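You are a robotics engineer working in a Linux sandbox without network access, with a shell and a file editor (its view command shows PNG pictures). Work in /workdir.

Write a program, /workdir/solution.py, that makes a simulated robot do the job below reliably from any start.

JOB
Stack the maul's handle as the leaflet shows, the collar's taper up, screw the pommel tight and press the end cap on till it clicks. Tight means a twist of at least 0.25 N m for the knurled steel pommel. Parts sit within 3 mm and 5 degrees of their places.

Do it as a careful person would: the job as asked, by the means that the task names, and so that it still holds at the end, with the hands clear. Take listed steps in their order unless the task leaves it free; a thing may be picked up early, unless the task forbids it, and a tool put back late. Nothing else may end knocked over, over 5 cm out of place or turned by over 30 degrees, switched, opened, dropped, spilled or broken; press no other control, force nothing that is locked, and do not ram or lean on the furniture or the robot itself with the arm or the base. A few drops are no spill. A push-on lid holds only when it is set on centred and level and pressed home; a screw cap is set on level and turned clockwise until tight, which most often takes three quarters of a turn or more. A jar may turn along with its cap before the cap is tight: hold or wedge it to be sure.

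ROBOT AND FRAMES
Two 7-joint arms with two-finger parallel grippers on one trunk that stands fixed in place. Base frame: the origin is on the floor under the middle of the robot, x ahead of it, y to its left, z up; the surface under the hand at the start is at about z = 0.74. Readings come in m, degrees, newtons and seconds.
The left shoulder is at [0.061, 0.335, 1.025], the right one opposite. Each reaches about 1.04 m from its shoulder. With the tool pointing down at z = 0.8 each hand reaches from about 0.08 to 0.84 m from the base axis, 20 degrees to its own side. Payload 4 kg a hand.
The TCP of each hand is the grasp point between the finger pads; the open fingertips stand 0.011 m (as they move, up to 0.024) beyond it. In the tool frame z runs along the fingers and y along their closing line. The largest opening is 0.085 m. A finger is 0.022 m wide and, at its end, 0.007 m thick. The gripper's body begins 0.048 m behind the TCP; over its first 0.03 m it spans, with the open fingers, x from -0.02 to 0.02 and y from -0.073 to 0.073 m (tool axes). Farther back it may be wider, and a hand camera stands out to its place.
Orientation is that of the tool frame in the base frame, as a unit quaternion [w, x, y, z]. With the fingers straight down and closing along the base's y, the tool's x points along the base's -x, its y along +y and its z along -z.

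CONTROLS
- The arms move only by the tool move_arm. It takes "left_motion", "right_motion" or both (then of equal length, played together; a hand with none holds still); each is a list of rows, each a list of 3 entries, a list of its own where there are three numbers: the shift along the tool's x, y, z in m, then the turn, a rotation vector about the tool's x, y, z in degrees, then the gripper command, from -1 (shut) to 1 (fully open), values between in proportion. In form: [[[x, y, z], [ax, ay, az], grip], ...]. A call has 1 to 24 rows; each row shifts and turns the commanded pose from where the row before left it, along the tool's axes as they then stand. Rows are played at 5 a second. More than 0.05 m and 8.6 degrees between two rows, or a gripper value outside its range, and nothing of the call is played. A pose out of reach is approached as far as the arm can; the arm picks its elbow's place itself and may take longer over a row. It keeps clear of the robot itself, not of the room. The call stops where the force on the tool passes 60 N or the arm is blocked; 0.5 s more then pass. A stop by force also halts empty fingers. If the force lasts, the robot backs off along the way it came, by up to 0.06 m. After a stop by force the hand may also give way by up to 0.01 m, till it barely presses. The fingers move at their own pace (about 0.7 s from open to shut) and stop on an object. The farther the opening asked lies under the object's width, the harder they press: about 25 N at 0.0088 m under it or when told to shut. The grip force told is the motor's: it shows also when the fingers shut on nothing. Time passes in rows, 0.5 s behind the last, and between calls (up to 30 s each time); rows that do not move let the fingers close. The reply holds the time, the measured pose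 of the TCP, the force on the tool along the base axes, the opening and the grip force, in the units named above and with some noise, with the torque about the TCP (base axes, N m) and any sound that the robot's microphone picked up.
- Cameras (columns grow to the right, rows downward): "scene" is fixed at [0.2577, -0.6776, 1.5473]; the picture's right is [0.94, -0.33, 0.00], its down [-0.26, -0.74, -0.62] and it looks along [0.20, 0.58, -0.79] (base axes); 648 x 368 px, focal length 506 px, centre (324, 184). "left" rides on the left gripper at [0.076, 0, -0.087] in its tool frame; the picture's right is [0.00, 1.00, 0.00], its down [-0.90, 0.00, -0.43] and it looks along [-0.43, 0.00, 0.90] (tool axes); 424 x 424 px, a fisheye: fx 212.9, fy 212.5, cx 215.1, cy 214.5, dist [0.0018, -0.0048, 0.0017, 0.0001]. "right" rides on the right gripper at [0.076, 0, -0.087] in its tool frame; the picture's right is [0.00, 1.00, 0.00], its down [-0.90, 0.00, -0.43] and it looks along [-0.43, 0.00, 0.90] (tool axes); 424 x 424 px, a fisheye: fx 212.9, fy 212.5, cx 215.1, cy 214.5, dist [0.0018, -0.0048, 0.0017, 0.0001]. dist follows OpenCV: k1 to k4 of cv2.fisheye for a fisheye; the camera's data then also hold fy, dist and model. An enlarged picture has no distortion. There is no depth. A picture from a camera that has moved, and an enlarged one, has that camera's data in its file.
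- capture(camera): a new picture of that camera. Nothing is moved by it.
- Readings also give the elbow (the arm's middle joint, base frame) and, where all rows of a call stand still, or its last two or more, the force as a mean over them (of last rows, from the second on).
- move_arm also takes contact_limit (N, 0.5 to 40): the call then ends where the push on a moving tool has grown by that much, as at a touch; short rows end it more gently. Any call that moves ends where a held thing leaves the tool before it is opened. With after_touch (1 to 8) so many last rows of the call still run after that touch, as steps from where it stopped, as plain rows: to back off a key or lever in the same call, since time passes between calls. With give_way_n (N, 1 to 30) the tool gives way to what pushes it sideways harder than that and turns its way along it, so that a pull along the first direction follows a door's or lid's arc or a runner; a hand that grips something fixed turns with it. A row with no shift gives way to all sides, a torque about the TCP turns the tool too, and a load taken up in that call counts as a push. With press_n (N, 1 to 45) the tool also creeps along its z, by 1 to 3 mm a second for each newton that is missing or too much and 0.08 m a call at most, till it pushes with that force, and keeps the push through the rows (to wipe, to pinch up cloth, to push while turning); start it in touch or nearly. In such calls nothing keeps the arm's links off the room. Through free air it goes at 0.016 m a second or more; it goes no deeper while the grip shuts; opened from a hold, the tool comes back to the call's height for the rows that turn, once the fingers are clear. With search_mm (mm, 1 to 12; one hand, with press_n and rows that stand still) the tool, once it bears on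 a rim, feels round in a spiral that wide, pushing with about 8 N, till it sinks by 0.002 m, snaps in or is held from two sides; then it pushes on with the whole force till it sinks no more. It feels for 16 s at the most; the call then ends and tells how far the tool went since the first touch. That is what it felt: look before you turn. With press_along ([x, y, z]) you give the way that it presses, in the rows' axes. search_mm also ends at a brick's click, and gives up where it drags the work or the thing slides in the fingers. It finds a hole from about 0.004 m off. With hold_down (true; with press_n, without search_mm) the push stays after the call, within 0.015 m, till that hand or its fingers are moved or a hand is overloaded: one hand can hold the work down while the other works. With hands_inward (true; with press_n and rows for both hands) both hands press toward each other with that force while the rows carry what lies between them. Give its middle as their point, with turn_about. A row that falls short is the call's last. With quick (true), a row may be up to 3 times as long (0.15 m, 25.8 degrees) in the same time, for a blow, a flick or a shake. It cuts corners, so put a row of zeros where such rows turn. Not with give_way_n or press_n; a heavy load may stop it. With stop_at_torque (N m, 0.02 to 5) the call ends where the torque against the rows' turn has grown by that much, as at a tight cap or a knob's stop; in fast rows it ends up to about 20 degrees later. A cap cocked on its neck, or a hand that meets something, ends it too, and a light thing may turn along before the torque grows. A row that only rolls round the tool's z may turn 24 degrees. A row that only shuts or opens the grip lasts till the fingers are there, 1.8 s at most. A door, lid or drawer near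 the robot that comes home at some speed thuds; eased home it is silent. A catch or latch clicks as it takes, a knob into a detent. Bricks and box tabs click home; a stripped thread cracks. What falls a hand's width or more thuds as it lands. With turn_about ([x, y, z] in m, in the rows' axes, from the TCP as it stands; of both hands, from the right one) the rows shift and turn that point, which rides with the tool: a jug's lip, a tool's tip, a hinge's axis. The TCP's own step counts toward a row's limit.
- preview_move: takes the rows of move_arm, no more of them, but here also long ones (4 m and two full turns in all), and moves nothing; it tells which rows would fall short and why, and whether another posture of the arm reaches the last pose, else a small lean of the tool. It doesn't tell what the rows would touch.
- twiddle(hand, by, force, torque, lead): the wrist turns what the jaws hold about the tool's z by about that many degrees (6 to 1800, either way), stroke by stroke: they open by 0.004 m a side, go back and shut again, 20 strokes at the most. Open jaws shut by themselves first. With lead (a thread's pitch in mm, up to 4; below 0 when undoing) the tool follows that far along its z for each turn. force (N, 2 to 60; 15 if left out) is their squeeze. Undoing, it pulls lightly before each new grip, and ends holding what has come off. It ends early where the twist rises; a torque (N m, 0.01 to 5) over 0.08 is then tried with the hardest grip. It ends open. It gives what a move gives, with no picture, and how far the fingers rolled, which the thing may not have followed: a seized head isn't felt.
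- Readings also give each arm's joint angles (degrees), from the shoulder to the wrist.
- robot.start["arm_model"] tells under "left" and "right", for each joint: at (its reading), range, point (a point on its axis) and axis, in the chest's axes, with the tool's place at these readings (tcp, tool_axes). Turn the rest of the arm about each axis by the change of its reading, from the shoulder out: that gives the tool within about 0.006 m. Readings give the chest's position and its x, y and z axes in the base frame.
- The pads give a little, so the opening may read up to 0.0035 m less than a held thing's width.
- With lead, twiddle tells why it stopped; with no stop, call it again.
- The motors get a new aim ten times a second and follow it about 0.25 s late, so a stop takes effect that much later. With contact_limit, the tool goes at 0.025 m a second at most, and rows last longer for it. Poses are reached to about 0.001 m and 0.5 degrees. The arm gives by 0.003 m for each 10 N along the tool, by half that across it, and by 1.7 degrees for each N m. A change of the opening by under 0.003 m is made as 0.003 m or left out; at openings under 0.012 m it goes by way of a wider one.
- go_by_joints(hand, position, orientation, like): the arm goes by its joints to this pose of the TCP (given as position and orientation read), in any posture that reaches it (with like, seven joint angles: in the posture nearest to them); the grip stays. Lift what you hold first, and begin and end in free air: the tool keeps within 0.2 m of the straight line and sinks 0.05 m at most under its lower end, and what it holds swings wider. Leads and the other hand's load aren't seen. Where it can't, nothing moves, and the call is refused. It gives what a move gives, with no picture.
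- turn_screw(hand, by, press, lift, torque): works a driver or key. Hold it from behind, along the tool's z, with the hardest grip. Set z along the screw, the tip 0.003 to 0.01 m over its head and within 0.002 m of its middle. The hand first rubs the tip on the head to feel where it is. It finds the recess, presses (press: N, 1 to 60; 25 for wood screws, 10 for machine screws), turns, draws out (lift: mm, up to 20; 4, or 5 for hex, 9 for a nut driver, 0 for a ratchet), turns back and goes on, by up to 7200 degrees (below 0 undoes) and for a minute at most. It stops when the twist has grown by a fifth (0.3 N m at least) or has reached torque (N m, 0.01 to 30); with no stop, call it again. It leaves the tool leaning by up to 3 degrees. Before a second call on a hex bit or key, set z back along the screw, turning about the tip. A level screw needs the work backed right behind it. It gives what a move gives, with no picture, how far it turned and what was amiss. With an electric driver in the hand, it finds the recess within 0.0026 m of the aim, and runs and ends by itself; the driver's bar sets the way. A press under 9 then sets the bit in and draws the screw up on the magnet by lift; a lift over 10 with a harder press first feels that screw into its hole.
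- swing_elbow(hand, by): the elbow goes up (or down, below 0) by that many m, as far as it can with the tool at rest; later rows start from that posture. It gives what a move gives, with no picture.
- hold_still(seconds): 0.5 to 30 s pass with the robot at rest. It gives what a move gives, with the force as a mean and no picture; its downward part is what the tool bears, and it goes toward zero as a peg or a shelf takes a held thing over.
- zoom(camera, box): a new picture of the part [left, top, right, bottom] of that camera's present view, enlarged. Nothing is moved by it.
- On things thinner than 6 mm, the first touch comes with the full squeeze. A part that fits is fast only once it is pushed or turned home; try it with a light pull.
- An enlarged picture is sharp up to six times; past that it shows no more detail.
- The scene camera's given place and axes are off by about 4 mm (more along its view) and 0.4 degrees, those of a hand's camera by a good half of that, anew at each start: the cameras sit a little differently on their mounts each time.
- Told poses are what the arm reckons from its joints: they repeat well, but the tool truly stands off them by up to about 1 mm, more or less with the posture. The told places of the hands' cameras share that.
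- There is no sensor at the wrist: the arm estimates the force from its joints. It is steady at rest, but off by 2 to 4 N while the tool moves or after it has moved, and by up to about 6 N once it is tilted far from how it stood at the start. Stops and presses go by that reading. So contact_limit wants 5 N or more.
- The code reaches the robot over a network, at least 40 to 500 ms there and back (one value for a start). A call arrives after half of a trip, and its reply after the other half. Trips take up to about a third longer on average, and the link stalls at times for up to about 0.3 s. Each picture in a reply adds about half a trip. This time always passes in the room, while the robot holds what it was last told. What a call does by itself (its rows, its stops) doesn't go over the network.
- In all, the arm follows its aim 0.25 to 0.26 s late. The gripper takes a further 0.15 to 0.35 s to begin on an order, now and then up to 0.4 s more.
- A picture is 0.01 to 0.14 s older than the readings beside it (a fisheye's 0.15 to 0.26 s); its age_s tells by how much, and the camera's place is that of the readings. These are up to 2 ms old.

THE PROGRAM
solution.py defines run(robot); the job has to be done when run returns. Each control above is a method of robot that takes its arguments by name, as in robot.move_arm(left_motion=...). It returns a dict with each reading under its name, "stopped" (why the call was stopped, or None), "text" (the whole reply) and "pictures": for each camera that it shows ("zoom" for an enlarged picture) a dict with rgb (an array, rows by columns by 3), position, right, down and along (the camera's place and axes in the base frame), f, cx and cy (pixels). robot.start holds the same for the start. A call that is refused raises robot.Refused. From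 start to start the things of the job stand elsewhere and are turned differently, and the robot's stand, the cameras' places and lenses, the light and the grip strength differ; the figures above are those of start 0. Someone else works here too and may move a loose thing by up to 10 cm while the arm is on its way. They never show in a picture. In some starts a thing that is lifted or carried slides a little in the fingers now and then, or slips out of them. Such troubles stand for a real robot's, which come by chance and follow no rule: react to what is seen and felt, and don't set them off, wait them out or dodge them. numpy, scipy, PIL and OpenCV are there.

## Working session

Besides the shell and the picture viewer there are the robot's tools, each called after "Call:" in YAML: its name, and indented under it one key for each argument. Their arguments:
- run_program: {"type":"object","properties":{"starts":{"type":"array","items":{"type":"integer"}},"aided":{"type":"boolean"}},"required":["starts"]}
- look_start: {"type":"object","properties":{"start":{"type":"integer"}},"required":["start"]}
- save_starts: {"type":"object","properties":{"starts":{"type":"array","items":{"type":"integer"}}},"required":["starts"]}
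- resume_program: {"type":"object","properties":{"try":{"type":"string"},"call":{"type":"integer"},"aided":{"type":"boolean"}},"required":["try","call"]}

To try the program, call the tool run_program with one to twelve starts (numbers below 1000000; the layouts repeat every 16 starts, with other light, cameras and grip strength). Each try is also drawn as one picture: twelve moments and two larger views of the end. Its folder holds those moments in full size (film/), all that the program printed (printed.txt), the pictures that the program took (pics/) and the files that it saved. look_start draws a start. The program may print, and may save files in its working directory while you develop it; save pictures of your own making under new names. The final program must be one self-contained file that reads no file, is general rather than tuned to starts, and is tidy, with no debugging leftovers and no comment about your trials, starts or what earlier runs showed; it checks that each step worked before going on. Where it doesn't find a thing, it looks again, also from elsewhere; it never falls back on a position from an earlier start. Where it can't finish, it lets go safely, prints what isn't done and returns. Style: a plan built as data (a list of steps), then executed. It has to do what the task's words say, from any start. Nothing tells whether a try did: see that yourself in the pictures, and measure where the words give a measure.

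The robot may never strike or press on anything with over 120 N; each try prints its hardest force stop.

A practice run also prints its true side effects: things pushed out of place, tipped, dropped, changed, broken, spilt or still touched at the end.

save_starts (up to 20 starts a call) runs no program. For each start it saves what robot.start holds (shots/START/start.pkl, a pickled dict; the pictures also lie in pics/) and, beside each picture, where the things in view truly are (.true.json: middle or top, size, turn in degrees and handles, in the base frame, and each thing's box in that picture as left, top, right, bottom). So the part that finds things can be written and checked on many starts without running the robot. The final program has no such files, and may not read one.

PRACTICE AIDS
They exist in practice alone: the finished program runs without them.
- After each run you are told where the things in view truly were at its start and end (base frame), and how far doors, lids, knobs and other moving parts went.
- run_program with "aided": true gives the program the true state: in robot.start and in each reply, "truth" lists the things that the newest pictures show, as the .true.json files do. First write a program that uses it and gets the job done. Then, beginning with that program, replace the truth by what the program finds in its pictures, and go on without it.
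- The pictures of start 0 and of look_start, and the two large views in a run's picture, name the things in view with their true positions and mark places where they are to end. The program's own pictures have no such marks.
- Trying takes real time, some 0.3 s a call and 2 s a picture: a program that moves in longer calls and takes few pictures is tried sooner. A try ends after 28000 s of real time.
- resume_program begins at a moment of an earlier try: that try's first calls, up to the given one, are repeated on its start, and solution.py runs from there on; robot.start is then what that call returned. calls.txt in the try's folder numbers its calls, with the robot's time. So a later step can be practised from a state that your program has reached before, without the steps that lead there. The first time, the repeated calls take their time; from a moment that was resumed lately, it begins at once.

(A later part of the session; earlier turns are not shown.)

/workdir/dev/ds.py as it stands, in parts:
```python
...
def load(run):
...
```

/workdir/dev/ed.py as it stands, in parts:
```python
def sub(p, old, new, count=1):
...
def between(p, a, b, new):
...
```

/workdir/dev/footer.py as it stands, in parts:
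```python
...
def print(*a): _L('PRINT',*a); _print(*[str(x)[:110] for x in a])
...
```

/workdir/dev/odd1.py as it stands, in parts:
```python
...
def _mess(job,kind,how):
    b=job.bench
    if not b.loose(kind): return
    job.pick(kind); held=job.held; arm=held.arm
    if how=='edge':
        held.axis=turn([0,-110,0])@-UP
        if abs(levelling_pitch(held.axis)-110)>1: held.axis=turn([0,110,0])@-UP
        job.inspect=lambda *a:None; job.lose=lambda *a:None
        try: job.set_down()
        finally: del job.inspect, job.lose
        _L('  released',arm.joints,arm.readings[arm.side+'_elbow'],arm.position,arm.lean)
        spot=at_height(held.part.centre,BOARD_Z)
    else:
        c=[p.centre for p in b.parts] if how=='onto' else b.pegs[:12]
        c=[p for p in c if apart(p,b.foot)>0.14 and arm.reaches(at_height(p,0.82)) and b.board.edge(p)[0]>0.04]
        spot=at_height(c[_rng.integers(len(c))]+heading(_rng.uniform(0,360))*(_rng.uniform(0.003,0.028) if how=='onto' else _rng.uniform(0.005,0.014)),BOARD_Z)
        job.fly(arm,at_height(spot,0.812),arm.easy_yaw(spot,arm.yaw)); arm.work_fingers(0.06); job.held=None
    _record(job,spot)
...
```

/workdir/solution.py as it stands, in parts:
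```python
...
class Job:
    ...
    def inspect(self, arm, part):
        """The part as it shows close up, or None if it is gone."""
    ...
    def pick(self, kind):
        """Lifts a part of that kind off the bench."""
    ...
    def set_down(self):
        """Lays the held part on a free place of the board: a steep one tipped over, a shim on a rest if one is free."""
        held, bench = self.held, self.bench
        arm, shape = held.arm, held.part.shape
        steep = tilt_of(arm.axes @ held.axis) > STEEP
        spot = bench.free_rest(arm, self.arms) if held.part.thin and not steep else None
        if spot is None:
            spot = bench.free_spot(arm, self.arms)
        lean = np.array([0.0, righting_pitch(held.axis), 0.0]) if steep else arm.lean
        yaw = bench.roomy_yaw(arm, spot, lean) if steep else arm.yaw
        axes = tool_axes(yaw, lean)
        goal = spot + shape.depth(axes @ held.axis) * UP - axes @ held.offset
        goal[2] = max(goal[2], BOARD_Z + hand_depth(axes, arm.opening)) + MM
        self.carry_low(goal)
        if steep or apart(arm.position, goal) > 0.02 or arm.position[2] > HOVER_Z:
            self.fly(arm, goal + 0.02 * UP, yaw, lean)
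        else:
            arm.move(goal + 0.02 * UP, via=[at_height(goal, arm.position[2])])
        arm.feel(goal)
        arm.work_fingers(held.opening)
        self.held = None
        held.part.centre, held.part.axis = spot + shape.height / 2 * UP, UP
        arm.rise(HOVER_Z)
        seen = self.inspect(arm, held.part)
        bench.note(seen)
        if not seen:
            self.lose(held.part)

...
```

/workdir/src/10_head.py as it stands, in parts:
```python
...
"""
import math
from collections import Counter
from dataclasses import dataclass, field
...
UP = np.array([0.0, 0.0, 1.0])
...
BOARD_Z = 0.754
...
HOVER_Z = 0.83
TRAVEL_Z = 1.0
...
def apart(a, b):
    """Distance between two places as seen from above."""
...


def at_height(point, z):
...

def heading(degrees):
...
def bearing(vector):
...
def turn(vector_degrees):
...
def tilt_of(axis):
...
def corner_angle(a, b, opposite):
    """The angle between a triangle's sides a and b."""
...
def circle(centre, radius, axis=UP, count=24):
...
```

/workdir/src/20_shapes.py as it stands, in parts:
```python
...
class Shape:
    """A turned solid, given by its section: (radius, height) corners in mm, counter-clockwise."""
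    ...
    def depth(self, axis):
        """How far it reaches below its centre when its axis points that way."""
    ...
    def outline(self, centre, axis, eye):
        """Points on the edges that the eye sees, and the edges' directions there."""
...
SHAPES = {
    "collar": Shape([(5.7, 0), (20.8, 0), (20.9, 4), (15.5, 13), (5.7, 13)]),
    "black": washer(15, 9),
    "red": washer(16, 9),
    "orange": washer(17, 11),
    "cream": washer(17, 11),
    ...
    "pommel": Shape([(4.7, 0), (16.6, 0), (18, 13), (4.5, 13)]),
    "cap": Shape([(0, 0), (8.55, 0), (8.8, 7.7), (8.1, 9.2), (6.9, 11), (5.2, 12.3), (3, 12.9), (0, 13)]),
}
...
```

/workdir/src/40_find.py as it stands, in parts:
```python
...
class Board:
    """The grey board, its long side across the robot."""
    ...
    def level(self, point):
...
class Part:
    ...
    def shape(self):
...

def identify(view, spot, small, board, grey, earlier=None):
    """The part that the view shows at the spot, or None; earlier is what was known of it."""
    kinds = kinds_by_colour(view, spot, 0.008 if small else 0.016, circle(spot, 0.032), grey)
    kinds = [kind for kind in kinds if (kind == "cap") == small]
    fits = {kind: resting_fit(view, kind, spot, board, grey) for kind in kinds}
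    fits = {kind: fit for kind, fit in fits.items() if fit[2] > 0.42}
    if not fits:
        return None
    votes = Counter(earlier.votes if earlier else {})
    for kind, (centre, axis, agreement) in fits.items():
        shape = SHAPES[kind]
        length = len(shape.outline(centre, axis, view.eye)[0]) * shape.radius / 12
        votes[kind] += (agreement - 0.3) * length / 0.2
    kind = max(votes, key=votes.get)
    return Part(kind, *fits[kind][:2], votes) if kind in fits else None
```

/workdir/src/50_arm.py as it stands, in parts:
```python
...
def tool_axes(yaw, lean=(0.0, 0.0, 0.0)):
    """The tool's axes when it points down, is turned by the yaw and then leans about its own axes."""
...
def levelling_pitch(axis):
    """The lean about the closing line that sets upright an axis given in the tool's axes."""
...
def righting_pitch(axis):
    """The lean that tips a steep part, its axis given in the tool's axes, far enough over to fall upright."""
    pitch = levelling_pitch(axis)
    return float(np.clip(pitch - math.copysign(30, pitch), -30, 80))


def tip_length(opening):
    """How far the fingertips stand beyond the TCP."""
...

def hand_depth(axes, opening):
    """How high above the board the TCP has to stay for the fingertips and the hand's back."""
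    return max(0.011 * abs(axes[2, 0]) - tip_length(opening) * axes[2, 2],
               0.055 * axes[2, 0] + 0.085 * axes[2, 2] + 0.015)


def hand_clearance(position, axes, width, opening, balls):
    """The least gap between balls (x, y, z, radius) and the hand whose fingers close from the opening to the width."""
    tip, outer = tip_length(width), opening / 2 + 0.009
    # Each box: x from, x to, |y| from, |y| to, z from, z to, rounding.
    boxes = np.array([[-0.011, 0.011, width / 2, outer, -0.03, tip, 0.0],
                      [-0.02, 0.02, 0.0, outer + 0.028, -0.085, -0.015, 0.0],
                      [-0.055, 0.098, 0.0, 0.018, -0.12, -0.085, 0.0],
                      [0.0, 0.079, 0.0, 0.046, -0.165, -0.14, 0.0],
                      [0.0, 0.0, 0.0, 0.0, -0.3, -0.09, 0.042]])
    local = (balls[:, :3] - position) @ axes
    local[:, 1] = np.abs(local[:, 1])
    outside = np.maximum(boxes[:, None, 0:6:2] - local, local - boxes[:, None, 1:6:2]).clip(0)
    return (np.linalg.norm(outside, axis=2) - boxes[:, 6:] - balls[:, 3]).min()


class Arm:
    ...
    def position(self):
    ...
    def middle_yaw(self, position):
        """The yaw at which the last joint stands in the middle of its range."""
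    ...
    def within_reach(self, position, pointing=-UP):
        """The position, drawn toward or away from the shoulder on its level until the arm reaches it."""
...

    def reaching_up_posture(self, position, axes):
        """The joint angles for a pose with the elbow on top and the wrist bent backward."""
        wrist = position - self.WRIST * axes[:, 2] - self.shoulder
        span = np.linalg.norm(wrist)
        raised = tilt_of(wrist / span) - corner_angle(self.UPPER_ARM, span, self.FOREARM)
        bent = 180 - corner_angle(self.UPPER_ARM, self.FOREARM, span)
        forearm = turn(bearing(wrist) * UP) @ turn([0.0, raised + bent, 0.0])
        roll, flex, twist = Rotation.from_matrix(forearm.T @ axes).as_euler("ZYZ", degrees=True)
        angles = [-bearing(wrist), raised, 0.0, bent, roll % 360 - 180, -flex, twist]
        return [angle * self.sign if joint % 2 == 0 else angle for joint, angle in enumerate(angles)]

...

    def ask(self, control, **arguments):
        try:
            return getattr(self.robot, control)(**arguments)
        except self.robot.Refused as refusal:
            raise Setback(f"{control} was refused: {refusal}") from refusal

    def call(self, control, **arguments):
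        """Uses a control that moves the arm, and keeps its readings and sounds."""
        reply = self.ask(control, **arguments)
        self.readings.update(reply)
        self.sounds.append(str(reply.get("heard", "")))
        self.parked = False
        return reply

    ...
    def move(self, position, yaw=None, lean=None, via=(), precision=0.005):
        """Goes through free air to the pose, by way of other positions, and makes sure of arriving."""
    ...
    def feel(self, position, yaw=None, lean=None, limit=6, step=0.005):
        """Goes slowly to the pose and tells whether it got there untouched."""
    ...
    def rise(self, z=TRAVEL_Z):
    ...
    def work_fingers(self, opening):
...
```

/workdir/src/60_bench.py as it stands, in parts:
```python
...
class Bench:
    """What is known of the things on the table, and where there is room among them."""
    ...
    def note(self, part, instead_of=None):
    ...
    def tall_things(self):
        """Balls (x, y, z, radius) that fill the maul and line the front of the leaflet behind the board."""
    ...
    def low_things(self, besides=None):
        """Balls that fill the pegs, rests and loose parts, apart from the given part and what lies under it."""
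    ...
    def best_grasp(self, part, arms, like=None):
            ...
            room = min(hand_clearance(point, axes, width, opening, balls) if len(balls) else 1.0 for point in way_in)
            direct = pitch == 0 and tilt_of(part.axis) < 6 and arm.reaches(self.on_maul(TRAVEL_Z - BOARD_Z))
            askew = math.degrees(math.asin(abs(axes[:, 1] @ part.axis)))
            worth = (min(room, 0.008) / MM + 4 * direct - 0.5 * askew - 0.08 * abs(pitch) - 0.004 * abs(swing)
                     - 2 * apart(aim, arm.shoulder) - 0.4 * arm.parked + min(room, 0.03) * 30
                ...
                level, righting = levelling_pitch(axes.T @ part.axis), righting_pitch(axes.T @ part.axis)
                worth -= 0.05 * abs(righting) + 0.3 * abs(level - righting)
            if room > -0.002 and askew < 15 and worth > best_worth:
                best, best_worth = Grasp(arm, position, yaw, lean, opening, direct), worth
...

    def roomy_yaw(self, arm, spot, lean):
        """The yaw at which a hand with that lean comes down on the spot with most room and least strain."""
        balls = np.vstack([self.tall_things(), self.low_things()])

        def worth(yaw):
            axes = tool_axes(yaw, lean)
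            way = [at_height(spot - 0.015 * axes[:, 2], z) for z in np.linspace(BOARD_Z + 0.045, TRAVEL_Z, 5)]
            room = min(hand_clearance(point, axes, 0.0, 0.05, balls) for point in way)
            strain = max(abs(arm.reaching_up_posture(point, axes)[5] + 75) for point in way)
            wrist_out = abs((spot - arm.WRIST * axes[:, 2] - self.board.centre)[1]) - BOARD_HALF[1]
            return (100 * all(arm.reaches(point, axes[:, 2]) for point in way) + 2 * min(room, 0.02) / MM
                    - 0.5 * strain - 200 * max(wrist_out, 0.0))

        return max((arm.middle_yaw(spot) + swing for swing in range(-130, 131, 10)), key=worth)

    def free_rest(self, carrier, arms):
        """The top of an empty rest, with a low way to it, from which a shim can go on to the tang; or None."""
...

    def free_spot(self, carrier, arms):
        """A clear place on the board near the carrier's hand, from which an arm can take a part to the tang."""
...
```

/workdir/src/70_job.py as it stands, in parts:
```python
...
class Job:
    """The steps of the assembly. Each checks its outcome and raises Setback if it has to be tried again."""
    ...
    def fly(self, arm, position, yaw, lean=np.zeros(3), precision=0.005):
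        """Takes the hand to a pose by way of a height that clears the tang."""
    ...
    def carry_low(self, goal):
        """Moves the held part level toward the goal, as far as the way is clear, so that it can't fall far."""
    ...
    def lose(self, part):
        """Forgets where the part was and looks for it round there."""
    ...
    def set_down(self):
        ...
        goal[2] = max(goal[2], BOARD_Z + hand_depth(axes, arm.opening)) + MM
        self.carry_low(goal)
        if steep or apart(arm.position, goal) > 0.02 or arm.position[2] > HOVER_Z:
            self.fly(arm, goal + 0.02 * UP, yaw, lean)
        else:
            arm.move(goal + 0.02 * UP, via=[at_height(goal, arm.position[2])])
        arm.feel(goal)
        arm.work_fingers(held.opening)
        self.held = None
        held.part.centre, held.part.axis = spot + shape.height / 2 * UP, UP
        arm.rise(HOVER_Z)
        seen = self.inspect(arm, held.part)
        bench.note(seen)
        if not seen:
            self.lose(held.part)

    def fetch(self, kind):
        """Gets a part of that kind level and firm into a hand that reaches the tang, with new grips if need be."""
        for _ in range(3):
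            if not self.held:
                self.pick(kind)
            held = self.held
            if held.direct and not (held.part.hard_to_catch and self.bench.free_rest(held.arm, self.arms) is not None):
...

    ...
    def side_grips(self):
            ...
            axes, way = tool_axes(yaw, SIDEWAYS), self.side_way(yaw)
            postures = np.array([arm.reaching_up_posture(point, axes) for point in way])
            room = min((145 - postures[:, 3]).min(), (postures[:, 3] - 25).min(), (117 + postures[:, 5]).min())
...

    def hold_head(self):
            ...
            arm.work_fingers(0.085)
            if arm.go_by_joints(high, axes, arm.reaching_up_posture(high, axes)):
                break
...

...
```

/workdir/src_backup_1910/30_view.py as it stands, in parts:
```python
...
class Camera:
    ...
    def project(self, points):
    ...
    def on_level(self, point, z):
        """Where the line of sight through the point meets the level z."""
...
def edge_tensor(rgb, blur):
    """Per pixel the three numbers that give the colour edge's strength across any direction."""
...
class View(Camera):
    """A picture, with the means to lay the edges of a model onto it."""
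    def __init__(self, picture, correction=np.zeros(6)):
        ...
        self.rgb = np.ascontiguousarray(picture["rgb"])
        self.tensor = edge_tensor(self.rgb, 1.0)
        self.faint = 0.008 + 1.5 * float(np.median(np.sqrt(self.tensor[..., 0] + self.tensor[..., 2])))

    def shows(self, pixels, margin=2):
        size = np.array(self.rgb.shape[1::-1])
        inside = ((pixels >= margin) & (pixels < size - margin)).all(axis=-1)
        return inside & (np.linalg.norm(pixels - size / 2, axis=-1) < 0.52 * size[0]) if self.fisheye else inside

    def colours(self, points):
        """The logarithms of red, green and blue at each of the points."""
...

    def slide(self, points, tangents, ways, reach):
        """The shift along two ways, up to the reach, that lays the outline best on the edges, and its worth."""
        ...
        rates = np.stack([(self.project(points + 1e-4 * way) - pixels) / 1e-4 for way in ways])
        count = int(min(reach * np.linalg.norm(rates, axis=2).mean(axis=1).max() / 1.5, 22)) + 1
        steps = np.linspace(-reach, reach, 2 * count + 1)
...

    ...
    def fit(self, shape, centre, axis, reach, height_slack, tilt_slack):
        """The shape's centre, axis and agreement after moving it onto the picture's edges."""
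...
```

```bash
cd /workdir && python - <<'EOF'
exec(open('dev/ed.py').read())
A='src/50_arm.py'; B='src/60_bench.py'; F='src/40_find.py'
between(A,'''    def reaching_up_posture(self, position, axes):''','''    def call(self''' if 0 else '''    def ask(self''','''    def posture_for(self, position, axes, backward=False):
        """The joint angles for a pose with the elbow on top and the wrist bent forward, or else backward."""
        wrist = position - self.WRIST * axes[:, 2] - self.shoulder
        span = np.linalg.norm(wrist)
        raised = tilt_of(wrist / span) - corner_angle(self.UPPER_ARM, span, self.FOREARM)
        bent = 180 - corner_angle(self.UPPER_ARM, self.FOREARM, span)
        forearm = turn(bearing(wrist) * UP) @ turn([0.0, raised + bent, 0.0])
        roll, flex, twist = Rotation.from_matrix(forearm.T @ axes).as_euler("ZYZ", degrees=True)
        hand = [roll % 360 - 180, -flex, twist] if backward else [roll, flex, twist % 360 - 180]
        angles = [-bearing(wrist), raised, 0.0, bent, *hand]
        return [angle * self.sign if joint % 2 == 0 else angle for joint, angle in enumerate(angles)]

    def strain(self, position, axes):
        """How far the worst joint is from its easy angle in that pose; 1 is as far as is safe."""
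        easy, safe = np.array([[15, 40, 0, 80, 0, 75, 0], [60, 60, 60, 50, 80, 38, 150]])
        return (np.abs(self.posture_for(position, axes) - easy * [self.sign, 1, 1, 1, 1, 1, 1]) / safe).max()

    def can_travel(self, position, axes):
        """Whether the wrist bends far enough to keep these axes at the travelling height above the position."""
        above = self.within_reach(at_height(position, TRAVEL_Z), axes[:, 2])
        return self.posture_for(above, axes)[5] < 114

''')
sub(A,'''-30, 80))''','''-30, 50))''')
sub(J,'''arm.reaching_up_posture(point, axes) for point in way''','''arm.posture_for(point, axes, backward=True) for point in way''')
sub(J,'''arm.reaching_up_posture(high, axes)''','''arm.posture_for(high, axes, backward=True)''')
between(B,'''    def roomy_yaw(''','''    def free_rest''','''    def roomy_yaw(self, arm, spot, lean):
        """The yaw at which a hand with that lean comes down on the spot with room enough and least strain."""
        balls = np.vstack([self.tall_things(), self.low_things()])

        def trouble(yaw):
            axes = tool_axes(yaw, lean)
            way = [at_height(spot - 0.015 * axes[:, 2], z) for z in np.linspace(BOARD_Z + 0.04, TRAVEL_Z, 5)]
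            room = min(hand_clearance(point, axes, 0.0, 0.05, balls) for point in way)
            return max(arm.strain(point, axes) for point in way) + 100 * max(0.012 - room, 0.0)

        return min((arm.middle_yaw(spot) + swing for swing in range(-130, 131, 10)), key=trouble)

''')
EOF
cat > dev/t44.py <<'EOF'
import glob,pickle
exec(''.join(open(f).read() for f in sorted(glob.glob('src/*.py'))))
class R: start=pickle.load(open(sorted(glob.glob('shots/*/start.pkl'))[0],'rb'))
job=Job(R); a=job.arms[1]
print(np.round(a.posture_for(np.array([0.3599,0.1716,0.8303]),tool_axes(a.middle_yaw(np.array([0.3599,0.1716,0.8303]))+100,[0,80,0]))))
for lean in (50,30,-30):
  print('lean',lean)
  for x in (0.33,0.42,0.52,0.62):
    row=[]
    for y in (-0.5,-0.35,-0.2,-0.05,0.1,0.2):
        spot=np.array([x,y,BOARD_Z])
        def tr(sw):
            axes=tool_axes(a.middle_yaw(spot)+sw,[0,lean,0])
            return max(a.strain(at_height(spot,z),axes) for z in (0.79,0.9,1.0))
        sw=min(range(-130,131,10),key=tr); row.append('%4d %.2f'%(sw,tr(sw)))
    print(x,' | '.join(row))
EOF
python dev/t44.py; grep -n reaching_up src/*
```

```text
[ 34.  92.  -0.  22. -64. 117. 123.]
lean 50
0.33 -110 1.10 | -120 1.12 |  110 1.11 |  110 1.05 |  100 0.95 |   70 0.92
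0.42 -100 1.04 | -110 1.07 |  110 1.05 |  100 1.00 |  100 0.91 |   80 0.83
0.52 -100 0.97 | -100 1.00 |  100 0.98 |  100 0.93 |   80 0.85 |   70 0.77
0.62 -100 0.89 | -100 0.91 | -100 0.90 |   90 0.84 |   70 0.77 |   50 0.80
lean 30
0.33 -100 1.04 |  100 1.08 |  100 1.05 |   80 0.96 |   70 0.93 |   80 1.06
0.42  -80 0.96 |  -90 0.99 |   80 0.97 |   80 0.90 |   70 0.83 |   80 0.95
0.52   80 0.87 |  -80 0.89 |  -80 0.88 |   70 0.80 |   70 0.74 |   60 0.87
0.62  -70 0.76 |  -70 0.78 |  -70 0.77 |   70 0.72 |   50 0.76 |   40 0.95
lean -30
0.33  -20 0.49 |    0 0.62 |  -30 0.55 |  -80 0.69 | -110 0.93 | -100 1.06
0.42   60 0.38 |  -50 0.42 |  -60 0.41 |  -80 0.60 | -110 0.83 | -100 0.95
0.52   80 0.39 |  -70 0.38 |  -80 0.41 |  -90 0.51 | -100 0.74 | -120 0.87
0.62   90 0.48 |  -90 0.47 |  -90 0.47 | -100 0.59 | -130 0.76 |  130 1.25
```

```bash
cd /workdir && python - <<'EOF'
exec(open('dev/ed.py').read())
A='src/50_arm.py'; B='src/60_bench.py'; F='src/40_find.py'
sub(A,'''-30, 50))''','''-50, 30))''')
between(A,'''def hand_depth(''','''def hand_clearance(''','''def hand_depth(axes, opening):
    """How high above the board the TCP has to stay for the fingertips, and for the camera to clear what lies there."""
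    return max(0.011 * abs(axes[2, 0]) - tip_length(opening) * axes[2, 2], 0.015 - axes[2] @ [0.098, 0.0, -0.085])


''')
sub(B,'''                worth -= 0.05 * abs(righting) + 0.3 * abs(level - righting)
''','''                worth -= 0.3 * abs(level - righting) + 30 * max(arm.strain(position, axes) - 0.9, 0.0) * bool(pitch)
''')
sub(J,'''        seen = self.inspect(arm, held.part)
        bench.note(seen)''','''        seen = None if steep else self.inspect(arm, held.part)
        bench.note(seen)''')
s=open('dev/odd1.py').read()
s=s.replace("""        held.axis=turn([0,-110,0])@-UP
        if abs(levelling_pitch(held.axis)-110)>1: held.axis=turn([0,110,0])@-UP
""","""        held.axis=turn([0,-110,0])@-UP
        if abs(levelling_pitch(held.axis)+110)>1: held.axis=turn([0,110,0])@-UP
""")
s=s.replace("    job.pick(kind); held=job.held","""    global _PITCH
    _PITCH=(30,) if how=='edge' else None
    try: job.pick(kind)
    finally: _PITCH=None
    held=job.held""")
s=s.replace("        spot=at_height(c[_rng","        c=c or [b.free_spot(arm,job.arms)]\n        spot=at_height(c[_rng")
s+='''
_PITCH=None
_product=product
def product(*a):
    if _PITCH and len(a)==3 and a[1]==(0,15,-15,30,-30):
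        return [(arm,p,s) for arm in a[0] for p in _PITCH for s in a[2] if _ST['aim'] is None or arm.strain(_ST['aim'],tool_axes(arm.middle_yaw(_ST['aim'])+s,[0,p,0]))<1.0]
    return _product(*a)
_fa=Bench.fingertip_aim
def _fa2(b,p): _ST['aim']=_fa(b,p); return _ST['aim']
Bench.fingertip_aim=_fa2
'''
open('dev/odd1.py','w').write(s)
EOF
./build.sh dev; cat dev/odd1.py >> solution.py; awk 'length>120' src/*.py
```

```text
1693 solution.py
```

Call:
run_program:
  starts: [3,10,13]
  aided: true

```text
start 3: the program ran to its end; ended at 427 s after 244 calls; force stops 0; side effects: none; picture: runs/043_start3/film.png
truly, at the start (base frame, m): maul head middle [0.343, 0.147, 0.851], turned -179.0 degrees; brass collar middle [0.295, -0.246, 0.76], turned -172.0 degrees; black leather washer middle [0.599, 0.264, 0.758], turned -36.0 degrees; red leather washer middle [0.491, -0.039, 0.758], turned -151.0 degrees; brass shim middle [0.427, -0.251, 0.763], turned -89.0 degrees; orange leather washer middle [0.627, -0.034, 0.756], turned 96.0 degrees; cream leather washer middle [0.314, -0.148, 0.759], turned 11.0 degrees; orange leather washer middle [0.421, -0.349, 0.759], turned 67.0 degrees; cream leather washer middle [0.451, 0.29, 0.759], turned -115.0 degrees; brass shim middle [0.418, 0.119, 0.763], turned -89.0 degrees; red leather washer middle [0.497, 0.034, 0.758], turned -118.0 degrees; black leather washer middle [0.554, -0.03, 0.758], turned -156.0 degrees; knurled steel pommel middle [0.351, 0.035, 0.76], turned -27.0 degrees; brass end cap middle [0.463, -0.09, 0.76], turned 137.0 degrees; maul board middle [0.451, -0.02, 0.753], turned -89.0 degrees
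truly, at the end (base frame, m): maul head middle [0.343, 0.147, 0.851], turned -179.0 degrees; brass collar middle [0.474, 0.202, 0.764], turned -177.0 degrees; black leather washer middle [0.549, 0.249, 0.758], turned -28.0 degrees; red leather washer middle [0.433, -0.226, 0.765], turned -152.0 degrees; brass shim middle [0.427, -0.251, 0.763], turned -89.0 degrees; orange leather washer middle [0.627, -0.034, 0.756], turned 96.0 degrees; cream leather washer middle [0.361, -0.118, 0.771], turned 122.0 degrees; orange leather washer middle [0.461, -0.307, 0.771], turned 153.0 degrees; cream leather washer middle [0.535, -0.043, 0.765], turned -108.0 degrees; brass shim middle [0.42, 0.031, 0.755], turned 133.0 degrees; red leather washer middle [0.445, -0.094, 0.765], turned -119.0 degrees; black leather washer middle [0.554, -0.03, 0.758], turned -156.0 degrees; knurled steel pommel middle [0.341, 0.024, 0.76], turned -32.0 degrees; brass end cap middle [0.463, -0.09, 0.76], turned 137.0 degrees; maul board middle [0.451, -0.02, 0.753], turned -89.0 degrees; yellow duster middle [0.612, 0.559, 0.763], its own corners [[0.721, 0.585, 0.742], [0.627, 0.568, 0.74], [0.535, 0.468, 0.741], [0.633, 0.588, 0.802]], 20% lying open
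The maul is assembled.

start 10: the program ran to its end; ended at 476 s after 262 calls; force stops 0; side effects: none; picture: runs/043_start10/film.png
truly, at the start (base frame, m): maul head middle [0.414, 0.161, 0.851], turned 95.0 degrees; brass collar middle [0.394, -0.076, 0.76], turned -137.0 degrees; black leather washer middle [0.661, 0.428, 0.758], turned -15.0 degrees; red leather washer middle [0.448, 0.0, 0.758], turned 61.0 degrees; brass shim middle [0.475, -0.115, 0.763], turned -90.0 degrees; orange leather washer middle [0.67, 0.223, 0.759], turned -113.0 degrees; cream leather washer middle [0.385, 0.274, 0.759], turned 47.0 degrees; orange leather washer middle [0.617, -0.181, 0.759], turned -91.0 degrees; cream leather washer middle [0.521, 0.323, 0.759], turned 72.0 degrees; brass shim middle [0.475, 0.255, 0.763], turned -90.0 degrees; red leather washer middle [0.552, 0.385, 0.758], turned -135.0 degrees; black leather washer middle [0.595, 0.013, 0.758], turned -15.0 degrees; knurled steel pommel middle [0.555, 0.071, 0.76], turned 92.0 degrees; brass end cap middle [0.446, 0.093, 0.76], turned 156.0 degrees; maul board middle [0.505, 0.115, 0.753], turned -90.0 degrees
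truly, at the end (base frame, m): maul head middle [0.414, 0.161, 0.851], turned 95.0 degrees; brass collar middle [0.394, -0.076, 0.76], turned -137.0 degrees; black leather washer middle [0.389, -0.102, 0.765], turned -12.0 degrees; red leather washer middle [0.485, 0.035, 0.758], turned -99.0 degrees; brass shim middle [0.544, 0.41, 0.761], turned -85.0 degrees; orange leather washer middle [0.445, 0.006, 0.759], turned -117.0 degrees; cream leather washer middle [0.425, 0.314, 0.759], turned 53.0 degrees; orange leather washer middle [0.489, -0.015, 0.762], turned -95.0 degrees; cream leather washer middle [0.59, 0.288, 0.771], turned 172.0 degrees; brass shim middle [0.49, 0.266, 0.762], turned -36.0 degrees; red leather washer middle [0.552, 0.385, 0.758], turned -135.0 degrees; black leather washer middle [0.584, 0.01, 0.758], turned 135.0 degrees; knurled steel pommel middle [0.544, 0.055, 0.76], turned -119.0 degrees; brass end cap middle [0.496, 0.056, 0.761], turned -171.0 degrees; maul board middle [0.505, 0.115, 0.753], turned -90.0 degrees; maul leaflet middle [0.857, 0.117, 0.873], turned -105.0 degrees
The maul is assembled.

start 13: the program ran to its end; ended at 453 s after 240 calls; force stops 0; side effects: none; picture: runs/043_start13/film.png
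truly, at the start (base frame, m): maul head middle [0.478, -0.001, 0.851], turned -82.0 degrees; brass collar middle [0.35, -0.4, 0.76], turned 147.0 degrees; black leather washer middle [0.604, -0.034, 0.758], turned 83.0 degrees; red leather washer middle [0.482, -0.094, 0.758], turned -18.0 degrees; brass shim middle [0.431, -0.434, 0.763], turned -89.0 degrees; orange leather washer middle [0.56, -0.222, 0.759], turned 82.0 degrees; cream leather washer middle [0.356, -0.094, 0.759], turned -74.0 degrees; orange leather washer middle [0.486, -0.512, 0.759], turned 18.0 degrees; cream leather washer middle [0.398, 0.08, 0.759], turned -87.0 degrees; brass shim middle [0.428, -0.064, 0.763], turned -89.0 degrees; red leather washer middle [0.327, -0.222, 0.758], turned 168.0 degrees; black leather washer middle [0.555, -0.125, 0.758], turned -137.0 degrees; knurled steel pommel middle [0.504, 0.072, 0.76], turned 35.0 degrees; brass end cap middle [0.439, -0.14, 0.76], turned 73.0 degrees; maul board middle [0.459, -0.204, 0.753], turned -89.0 degrees; yellow duster middle [0.612, 0.359, 0.763], its own corners [[0.721, 0.385, 0.742], [0.627, 0.369, 0.74], [0.535, 0.268, 0.741], [0.632, 0.388, 0.802]], 20% lying open
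truly, at the end (base frame, m): maul head middle [0.478, -0.001, 0.851], turned -82.0 degrees; brass collar middle [0.35, -0.4, 0.76], turned 147.0 degrees; black leather washer middle [0.577, 0.107, 0.769], turned -159.0 degrees; red leather washer middle [0.328, -0.399, 0.767], turned -21.0 degrees; brass shim middle [0.409, -0.474, 0.755], turned -90.0 degrees; orange leather washer middle [0.509, -0.214, 0.771], turned 149.0 degrees; cream leather washer middle [0.357, -0.093, 0.759], turned -74.0 degrees; orange leather washer middle [0.486, -0.512, 0.759], turned 18.0 degrees; cream leather washer middle [0.556, -0.15, 0.765], turned -83.0 degrees; brass shim middle [0.378, -0.141, 0.755], turned 115.0 degrees; red leather washer middle [0.479, -0.504, 0.769], turned 166.0 degrees; black leather washer middle [0.555, -0.125, 0.758], turned -137.0 degrees; knurled steel pommel middle [0.342, -0.111, 0.768], turned 22.0 degrees; brass end cap middle [0.452, -0.203, 0.76], turned -165.0 degrees; yellow duster middle [0.612, 0.359, 0.763], its own corners [[0.721, 0.385, 0.742], [0.627, 0.369, 0.74], [0.535, 0.268, 0.741], [0.632, 0.388, 0.802]], 20% lying open
The maul is assembled.
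```

```bash
cd /workdir && for r in runs/043*; do echo == $r; grep -E "STEP mess|ODD|released|PRINT|SHORT|move_arm" $r/log.txt | cut -c8-120 | grep -v "STEP bring" | sed 's/ leather washer//' | tr '\n' ';' | sed 's/STEP mess/\n/g'; tail -1 $r/log.txt; done
```

```text
== runs/043_start10

 shim edge;   move_arm left stopped in row 1 (left hand): the held thing left the tool; the comman  z 0.8153 F [-2.3, 1.0, 0;PRINT ('shim', 'edge') the left arm was stopped: stopped in row 1 (left hand): the held thing left the tool; the ;
 red edge;  released [8.5, 62.6, -13.0, 66.2, -34.2, 77.1, -51.4] [0.4302, -0.28, 1.219] [0.5074 0.0075 0.8304] [  0.178011;  posture right [16.2, 60.8, -34.7, 28.3, -2.6, 117.4, -59.1] elbow [0.4129, -0.234, 1.233] at [0.4943, -0.0031, ;PRINT ('red', 'edge') the right arm fell short;
 cream edge;  released [25.1, 57.5, -10.2, 78.7, 52.0, 81.2, 35.8] [0.3829, 0.1852, 1.2519] [0.5718 0.275  0.8305] [  0.22954;ODD cream [0.59, 0.288, 0.771] 90;ODD brass shim [0.49, 0.265, 0.762] 25;
 orange peg;
 pommel edge;  released [-1.4, 61.8, -8.7, 67.6, -37.9, 77.8, -48.8] [0.4299, 0.3449, 1.2248] [0.5621 0.0906 0.8298] [ -0.2927;  posture left [3.7, 61.5, -36.9, 28.4, -1.8, 117.3, -60.0] elbow [0.4281, 0.313, 1.229] at [0.5517, 0.0973, 1.01;PRINT ('pommel', 'edge') the left arm fell short;
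 black edge;  released [6.1, 62.9, 0.8, 64.0, -50.3, 77.2, -52.6] [0.4329, 0.2958, 1.2172] [0.5999 0.0434 0.8301] [  0.184179;  posture left [8.7, 60.2, -35.2, 27.5, -0.6, 117.5, -59.4] elbow [0.4201, 0.281, 1.237] at [0.539, 0.0675, 1.025;  posture left [8.7, 60.0, -35.2, 27.8, 0.0, 117.3, -57.5] elbow [0.419, 0.2819, 1.239] at [0.5398, 0.0691, 1.025;PRINT ('black', 'edge') the left arm fell short;
 shim onto;  posture left [8.0, 59.1, -38.1, 28.5, 1.8, 117.5, -58.8] elbow [0.4158, 0.287, 1.2441] at [0.5353, 0.0705, 1.03;ODD brass shim [0.544, 0.41, 0.761] 20;
 cap edge;  released [0.9, 57.9, -11.8, 78.3, -35.9, 72.8, -45.2] [0.416, 0.3301, 1.2499] [0.4946 0.0605 0.8308] [ -0.17381;  posture left [14.2, 53.9, -25.2, 36.9, -2.3, 117.5, -42.7] elbow [0.3888, 0.253, 1.2749] at [0.4922, 0.0689, 1.;PRINT ('cap', 'edge') the left arm fell short;
 black onto;ODD black [0.389, -0.102, 0.765] 31;ODD brass end cap [0.496, 0.056, 0.761] 153;
 collar edge;
 cream onto;
 red edge;
 orange peg;ODD orange [0.489, -0.015, 0.762] 10;PRINT The maul is assembled.; 476.1 elbows (-0.372, 0.4041) board [504.0, 114.0] cpu 14.895350654 pics 74
== runs/043_start13

 red onto;ODD red [0.328, -0.398, 0.767] 38;
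 cream onto;ODD cream [0.556, -0.15, 0.765] 20;
 red onto;ODD red [0.479, -0.504, 0.769] 0;
 black edge;  released [17.9, 63.2, -0.3, 62.8, -54.2, 69.6, -59.6] [0.4189, -0.2202, 1.2141] [0.5735 0.0862 0.83  ] [ -0.116;ODD black [0.577, 0.107, 0.769] 90;
 orange edge;  released [29.2, 67.7, -0.2, 51.9, -53.0, 72.8, -65.5] [0.403, 0.1451, 1.1839] [ 0.5145 -0.1977  0.8304] [ 2.465;ODD orange [0.509, -0.214, 0.771] 90;
 cap edge;  released [-5.8, 51.8, 6.5, 92.9, -40.5, 78.9, -24.1] [0.3889, -0.3691, 1.285] [ 0.4459 -0.2119  0.8298] [ -0.14;ODD brass end cap [0.452, -0.203, 0.76] 180;
 shim edge;  released [-1.0, 49.6, 3.1, 98.4, -37.9, 75.0, -22.5] [0.3799, -0.3411, 1.2969] [ 0.3987 -0.17    0.8305] [ 9.32;
 collar peg;
 pommel onto;ODD knurled steel pommel [0.342, -0.111, 0.768] 35;
 cream edge;
 black edge;
 shim onto;
 orange edge;PRINT The maul is assembled.; 452.9 elbows (-0.442, 0.3438) board [456.0, -204.0] cpu 14.600266969 pics 84
== runs/043_start3

 red onto;ODD orange [0.627, -0.034, 0.756] 48;ODD red [0.445, -0.094, 0.765] 26;
 cream onto;ODD cream [0.535, -0.043, 0.765] 22;
 red onto;ODD red [0.433, -0.226, 0.765] 27;
 black edge;  released [-11.1, 56.6, 15.7, 81.3, -53.9, 84.2, -31.6] [0.405, 0.4031, 1.2548] [0.5573 0.2848 0.8306] [ -0.1552;  posture left [-16.1, 56.6, -36.5, 37.5, 3.1, 118.0, -48.2] elbow [0.394, 0.433, 1.2601] at [0.5571, 0.2897, 1.0;  posture left [-15.7, 55.1, -36.0, 38.4, 4.2, 117.0, -42.8] elbow [0.3878, 0.4289, 1.268] at [0.5579, 0.291, 1.0;PRINT ('black', 'edge') the left arm fell short;
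 orange edge;  posture left [-14.8, 54.5, -32.3, 38.0, 1.7, 117.4, -41.6] elbow [0.3879, 0.423, 1.2721] at [0.5581, 0.291, 1.0;  released [33.2, 69.1, -14.2, 51.1, -43.3, 59.1, -76.6] [0.391, 0.12, 1.177] [ 0.4688 -0.2926  0.8293] [ -0.1466;ODD orange [0.461, -0.307, 0.771] 90;
 cap edge;
 shim edge;  posture right [36.8, 56.4, -7.3, 29.7, -3.8, 117.3, -22.7] elbow [0.3439, -0.1249, 1.258] at [0.4539, 0.0402, 1;PRINT ('shim', 'edge') the right arm fell short;   move_arm right None thud z 1.0007 F [0.6, -1.1, -0.1] o 0.06;
 collar peg;  posture right [36.1, 55.0, -9.4, 30.7, -2.6, 117.2, -23.9] elbow [0.3409, -0.132, 1.2671] at [0.4513, 0.0375, 1;  posture right [32.8, 48.6, -8.8, 36.8, -2.8, 117.4, -20.8] elbow [0.3281, -0.1641, 1.3039] at [0.4486, -0.0028,;ODD brass collar [0.474, 0.202, 0.764] 10;
 pommel onto;
 cream edge;  released [18.9, 61.6, -23.5, 73.2, -26.2, 71.0, -54.0] [0.411, 0.2159, 1.227] [ 0.3706 -0.1013  0.8302] [ 8.149;ODD cream [0.361, -0.118, 0.771] 90;
 black edge;
 shim onto;
 orange edge;PRINT The maul is assembled.; 426.4 elbows (-0.38, 0.433) board [452.0, -20.0] cpu 14.830334552 pics 81
```

```bash
cd /workdir && python - <<'EOF'
exec(open('dev/ed.py').read())
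A='src/50_arm.py'; B='src/60_bench.py'; F='src/40_find.py'
sub(B,'''np.linspace(BOARD_Z + 0.04, TRAVEL_Z, 5)]''','''(BOARD_Z + 0.04, HOVER_Z + 0.02)]''')
between(J,'''        self.carry_low(goal)
        if steep or''','''    def fetch(''','''        self.carry_low(goal)
        if steep:
            self.fly(arm, goal + 0.09 * UP, yaw)
            arm.move(goal + 0.02 * UP, lean=lean)
        elif apart(arm.position, goal) > 0.02 or arm.position[2] > HOVER_Z:
            self.fly(arm, goal + 0.02 * UP, yaw, lean)
        else:
            arm.move(goal + 0.02 * UP, via=[at_height(goal, arm.position[2])])
        arm.feel(goal)
        arm.work_fingers(held.opening)
        self.held = None
        held.part.centre, held.part.axis = spot + shape.height / 2 * UP, UP
        arm.rise(HOVER_Z)
        if steep:
            arm.move(at_height(arm.position, HOVER_Z + 0.02), lean=np.zeros(3))
        seen = self.inspect(arm, held.part)
        bench.note(seen)
        if not seen:
            self.lose(held.part)

''')
EOF
cat > dev/oddset.py <<'EOF'
import glob,pickle
exec(''.join(open(f).read() for f in sorted(glob.glob('/workdir/src/*.py'))))
def kind_of(t): return next((k for k in SHAPES if k in t['name']),None) if 'centre' in t else None
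def isodd(t):
    k=kind_of(t)
    if not k: return False
    z=t['centre'][2]-SHAPES[k].height/2; tl=t['tilt'] if k in('cap','collar') else min(t['tilt'],180-t['tilt'])
    return t['centre'][2]<0.8 and (tl>8 or (z>0.7565 and not (k=='shim' and abs(z-0.762)<0.0015)))
def view_of(d):
    pic=dict(d['pic']); pic['rgb']=cv2.imdecode(pic['rgb'],1); return View(pic,d['corr'])
def load(pat='04[2-9]*'):
    out=[]
    for f in sorted(glob.glob('/workdir/runs/%s/data.pkl'%pat)):
        for i,d in enumerate(pickle.load(open(f,'rb'))):
            d['id']=f.split('/')[-2].replace('start','')+'#%d'%i; out.append(d)
    return out
def target(d,v):
    ts=[t for t in d['truth'] if isodd(t)]
    if not ts: return None
    t=min(ts,key=lambda t:np.linalg.norm(v.project(np.array(t['centre']))-212))
    return t if np.linalg.norm(v.project(np.array(t['centre']))-212)<110 else None
def draw(v,fits,size=250,label=''):
    k=2; img=cv2.resize(v.rgb,None,fx=k,fy=k,interpolation=cv2.INTER_CUBIC)
    for pts,col in fits:
        for u in v.project(pts): cv2.circle(img,(int((u[0]+.5)*k*8-4),int((u[1]+.5)*k*8-4)),14,col,-1,cv2.LINE_AA,3)
    img=cv2.resize(img,(size,size),interpolation=cv2.INTER_AREA)[...,::-1].copy(); cv2.putText(img,label,(2,11),0,0.38,(0,255,255),1); return img
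def sheet(ims,cols,out='/workdir/v/a.png'):
    while len(ims)%cols: ims.append(np.zeros_like(ims[0]))
    cv2.imwrite(out,np.vstack([np.hstack(ims[i:i+cols]) for i in range(0,len(ims),cols)]))
EOF
python - <<'EOF'
exec(open('/workdir/dev/oddset.py').read())
D=load(); print(Counter(d['tag'].split('/')[-1] for d in D))
ims=[]
for d in D:
    if 'odd_hover' in d['tag']:
        v=view_of(d); t=target(d,v)
        if t: ims.append(draw(v,[],190,'%s %d'%(kind_of(t),t['tilt'])))
print(len(ims)); sheet(ims[::2][:32],8)
EOF
```

```text
Counter({'scan': 86, 'odd_close': 76, 'odd_hover': 74, 'odd_wide': 69, 'inspect': 51, 'above_maul': 30, 'find_the_board': 20, 'find_the_maul': 12, 'calibrate': 10})
66
```

View /workdir/v/a.png

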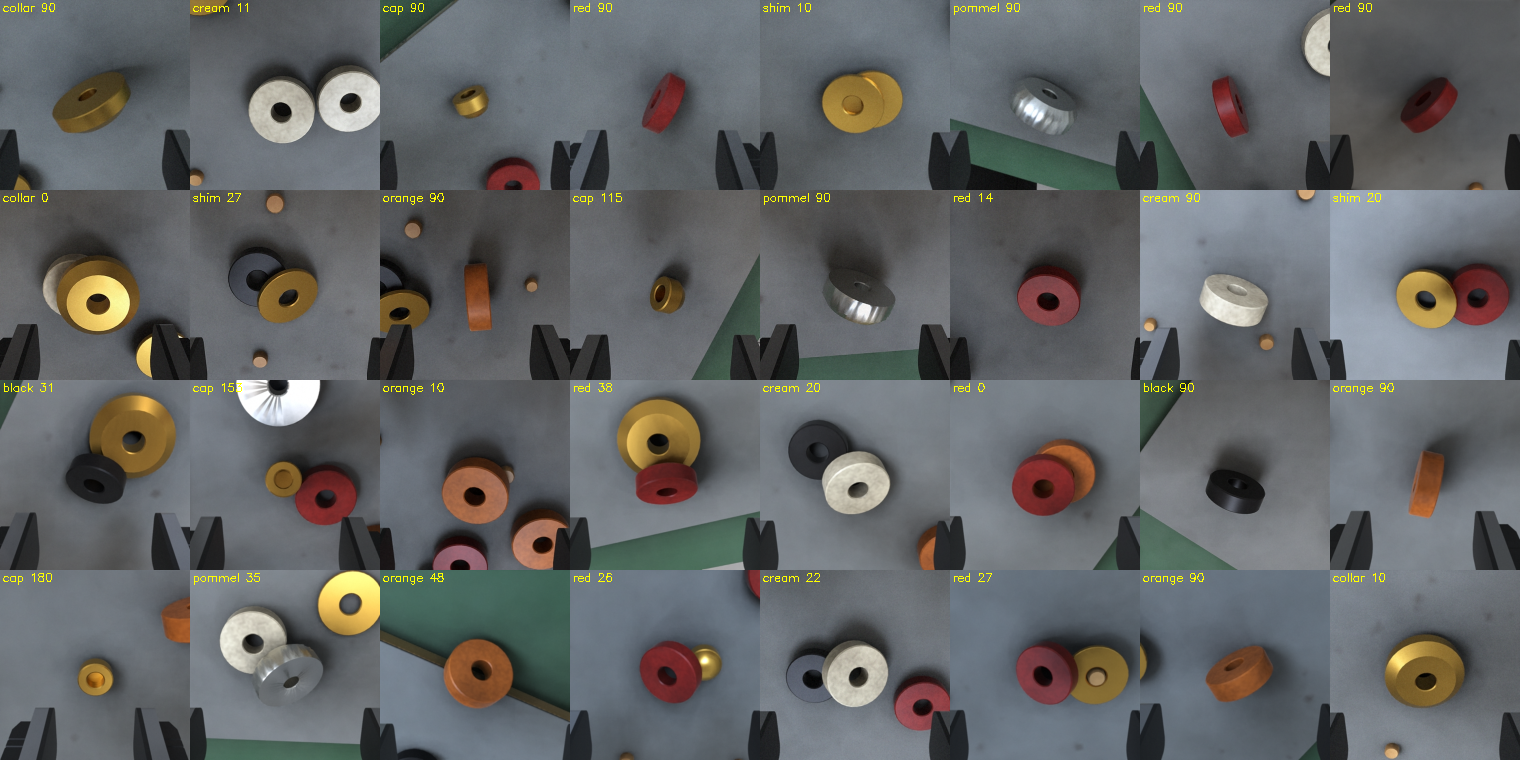

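```bash
cd /workdir && python - <<'EOF'
exec(open('dev/ed.py').read())
A='src/50_arm.py'; B='src/60_bench.py'; F='src/40_find.py'; V='src/30_view.py'
sub('src/20_shapes.py','''    "cap": Shape([(0, 0), (8.55, 0), (8.8, 7.7), (8.1, 9.2), (6.9, 11), (5.2, 12.3), (3, 12.9), (0, 13)]),''','''    "cap": Shape([(4.8, 0), (8.55, 0), (8.8, 7.7), (8.1, 9.2), (6.9, 11), (5.2, 12.3), (3, 12.9), (0, 13),
                  (0, 8), (4.8, 8)]),''')
sub(V,'''        self.tensor = edge_tensor(self.rgb, 1.0)
        self.faint = 0.008 + 1.5 * float(np.median(np.sqrt(self.tensor[..., 0] + self.tensor[..., 2])))
''','''        self.tensor = edge_tensor(self.rgb, 1.0)
        self.faint = 0.008 + 1.5 * float(np.median(np.sqrt(self.tensor[..., 0] + self.tensor[..., 2])))

    def softened(self):
        """The same view with its edges spread out, for laying on outlines that are only roughly right."""
        soft = copy.copy(self)
        soft.tensor, soft.faint = edge_tensor(self.rgb, 3.5), self.faint / 2
        return soft
''')
sub('src/10_head.py','import math\n','import copy\nimport math\n')
sub(F,'''def identify(''','''def odd_fits(view, kind, spot, board):
    """The best fits of a part of that kind that lies near the spot piled, propped, on edge or upside down."""
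    shape, soft, guesses = SHAPES[kind], view.softened(), []
    tilts = {"cap": (30, 60, 90, 120, 150)}.get(kind, (22, 42, 65, 90))
    poses = [(UP, 0.0), (UP, 0.006), (UP, 0.012)] + [(-UP, 0.0)] * (kind in ("collar", "cap"))
    poses += [(turn(tilt * heading(way)) @ UP, 0.0) for tilt, way in product(tilts, range(0, 360, 20))]
    for axis, rise in poses:
        centre = view.on_level(spot, board.level(spot) + shape.depth(axis) + rise)
        shift, worth = soft.slide(*shape.outline(centre, axis, view.eye), np.eye(3)[:2], 0.014, count=10)
        guesses.append((worth, centre + shift, axis))
    guesses.sort(key=lambda guess: -guess[0])
    return sorted((view.fit(shape, centre, axis, 0.002, 0.002, 10) for _, centre, axis in guesses[:10]),
                  key=lambda fit: -fit[2])


def identify(''')
sub(V,'''    def slide(self, points, tangents, ways, reach):''','''    def slide(self, points, tangents, ways, reach, count=22):''')
sub(V,'''.max() / 1.5, 22)) + 1''','''.max() / 1.5, count)) + 1''')
EOF
cat > dev/t45.py <<'EOF'
exec(open('/workdir/dev/oddset.py').read())
import time,sys
D=load(); rng=np.random.default_rng(0); ims=[]; R=[]
t0=time.time()
for d in D:
    if not any(k in d['tag'] for k in ('odd_hover','odd_close')): continue
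    v=view_of(d); t=target(d,v)
    if not t: continue
    k=kind_of(t); c=np.array(t['centre']); b=Board(*d['board'])
    spot=v.on_level(c,BOARD_Z+0.009)+np.r_[rng.uniform(-0.005,0.005,2),0]
    fits=odd_fits(v,k,spot,b); cen,ax,ag=fits[0]
    tl=tilt_of(ax); tt=t['tilt']
    if k not in('cap','collar'): tl=min(tl,180-tl); tt=min(tt,180-tt)
    e=np.linalg.norm(cen-c)*1000; ok=e<3.5 and abs(tl-tt)<8
    R.append((k,'hover' in d['tag'],ok,ag,e,tt))
    if not ok or ag<0.55: ims.append(draw(v,[(SHAPES[k].outline(cen,ax,v.eye)[0],(0,255,0))],250,'%s %s %d/%d e%.1f a%.2f'%(d['id'][2:],k,tt,tl,e,ag)))
print(len(R),'ok',sum(r[2] for r in R),'s per',(time.time()-t0)/len(R))
for k in SHAPES: print(k,sorted(round(r[3],2) for r in R if r[0]==k and r[2])[:8],'bad',[round(r[3],2) for r in R if r[0]==k and not r[2]])
sheet(ims[:24],6)
EOF
python dev/t45.py
```

```text
133 ok 99 s per 0.44827431664431006
collar [0.47, 0.5, 0.5, 0.52, 0.52, 0.6, 0.63, 0.86] bad [0.78, 0.83]
black [0.68, 0.7, 0.71, 0.76, 0.79, 0.8, 0.82, 0.85] bad []
red [0.62, 0.65, 0.65, 0.66, 0.68, 0.71, 0.72, 0.72] bad [0.74, 0.87, 0.84, 0.76, 0.68, 0.8]
orange [0.66, 0.66, 0.67, 0.7, 0.74, 0.76, 0.76, 0.78] bad [0.86, 0.78, 0.81]
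cream [0.64, 0.74, 0.76, 0.77, 0.79, 0.81, 0.82, 0.85] bad [0.94]
shim [0.66, 0.68, 0.77, 0.8, 0.8, 0.81, 0.82, 0.85] bad [0.83, 0.76, 0.9, 0.87, 0.83, 0.79]
pommel [0.4, 0.43, 0.44, 0.46, 0.5, 0.52, 0.72] bad [0.45, 0.35, 0.33, 0.53, 0.5]
cap [0.69, 0.7, 0.74, 0.83, 0.84] bad [0.43, 0.49, 0.62, 0.62, 0.61, 0.87, 0.82, 0.93, 0.93, 0.81, 0.82]
```

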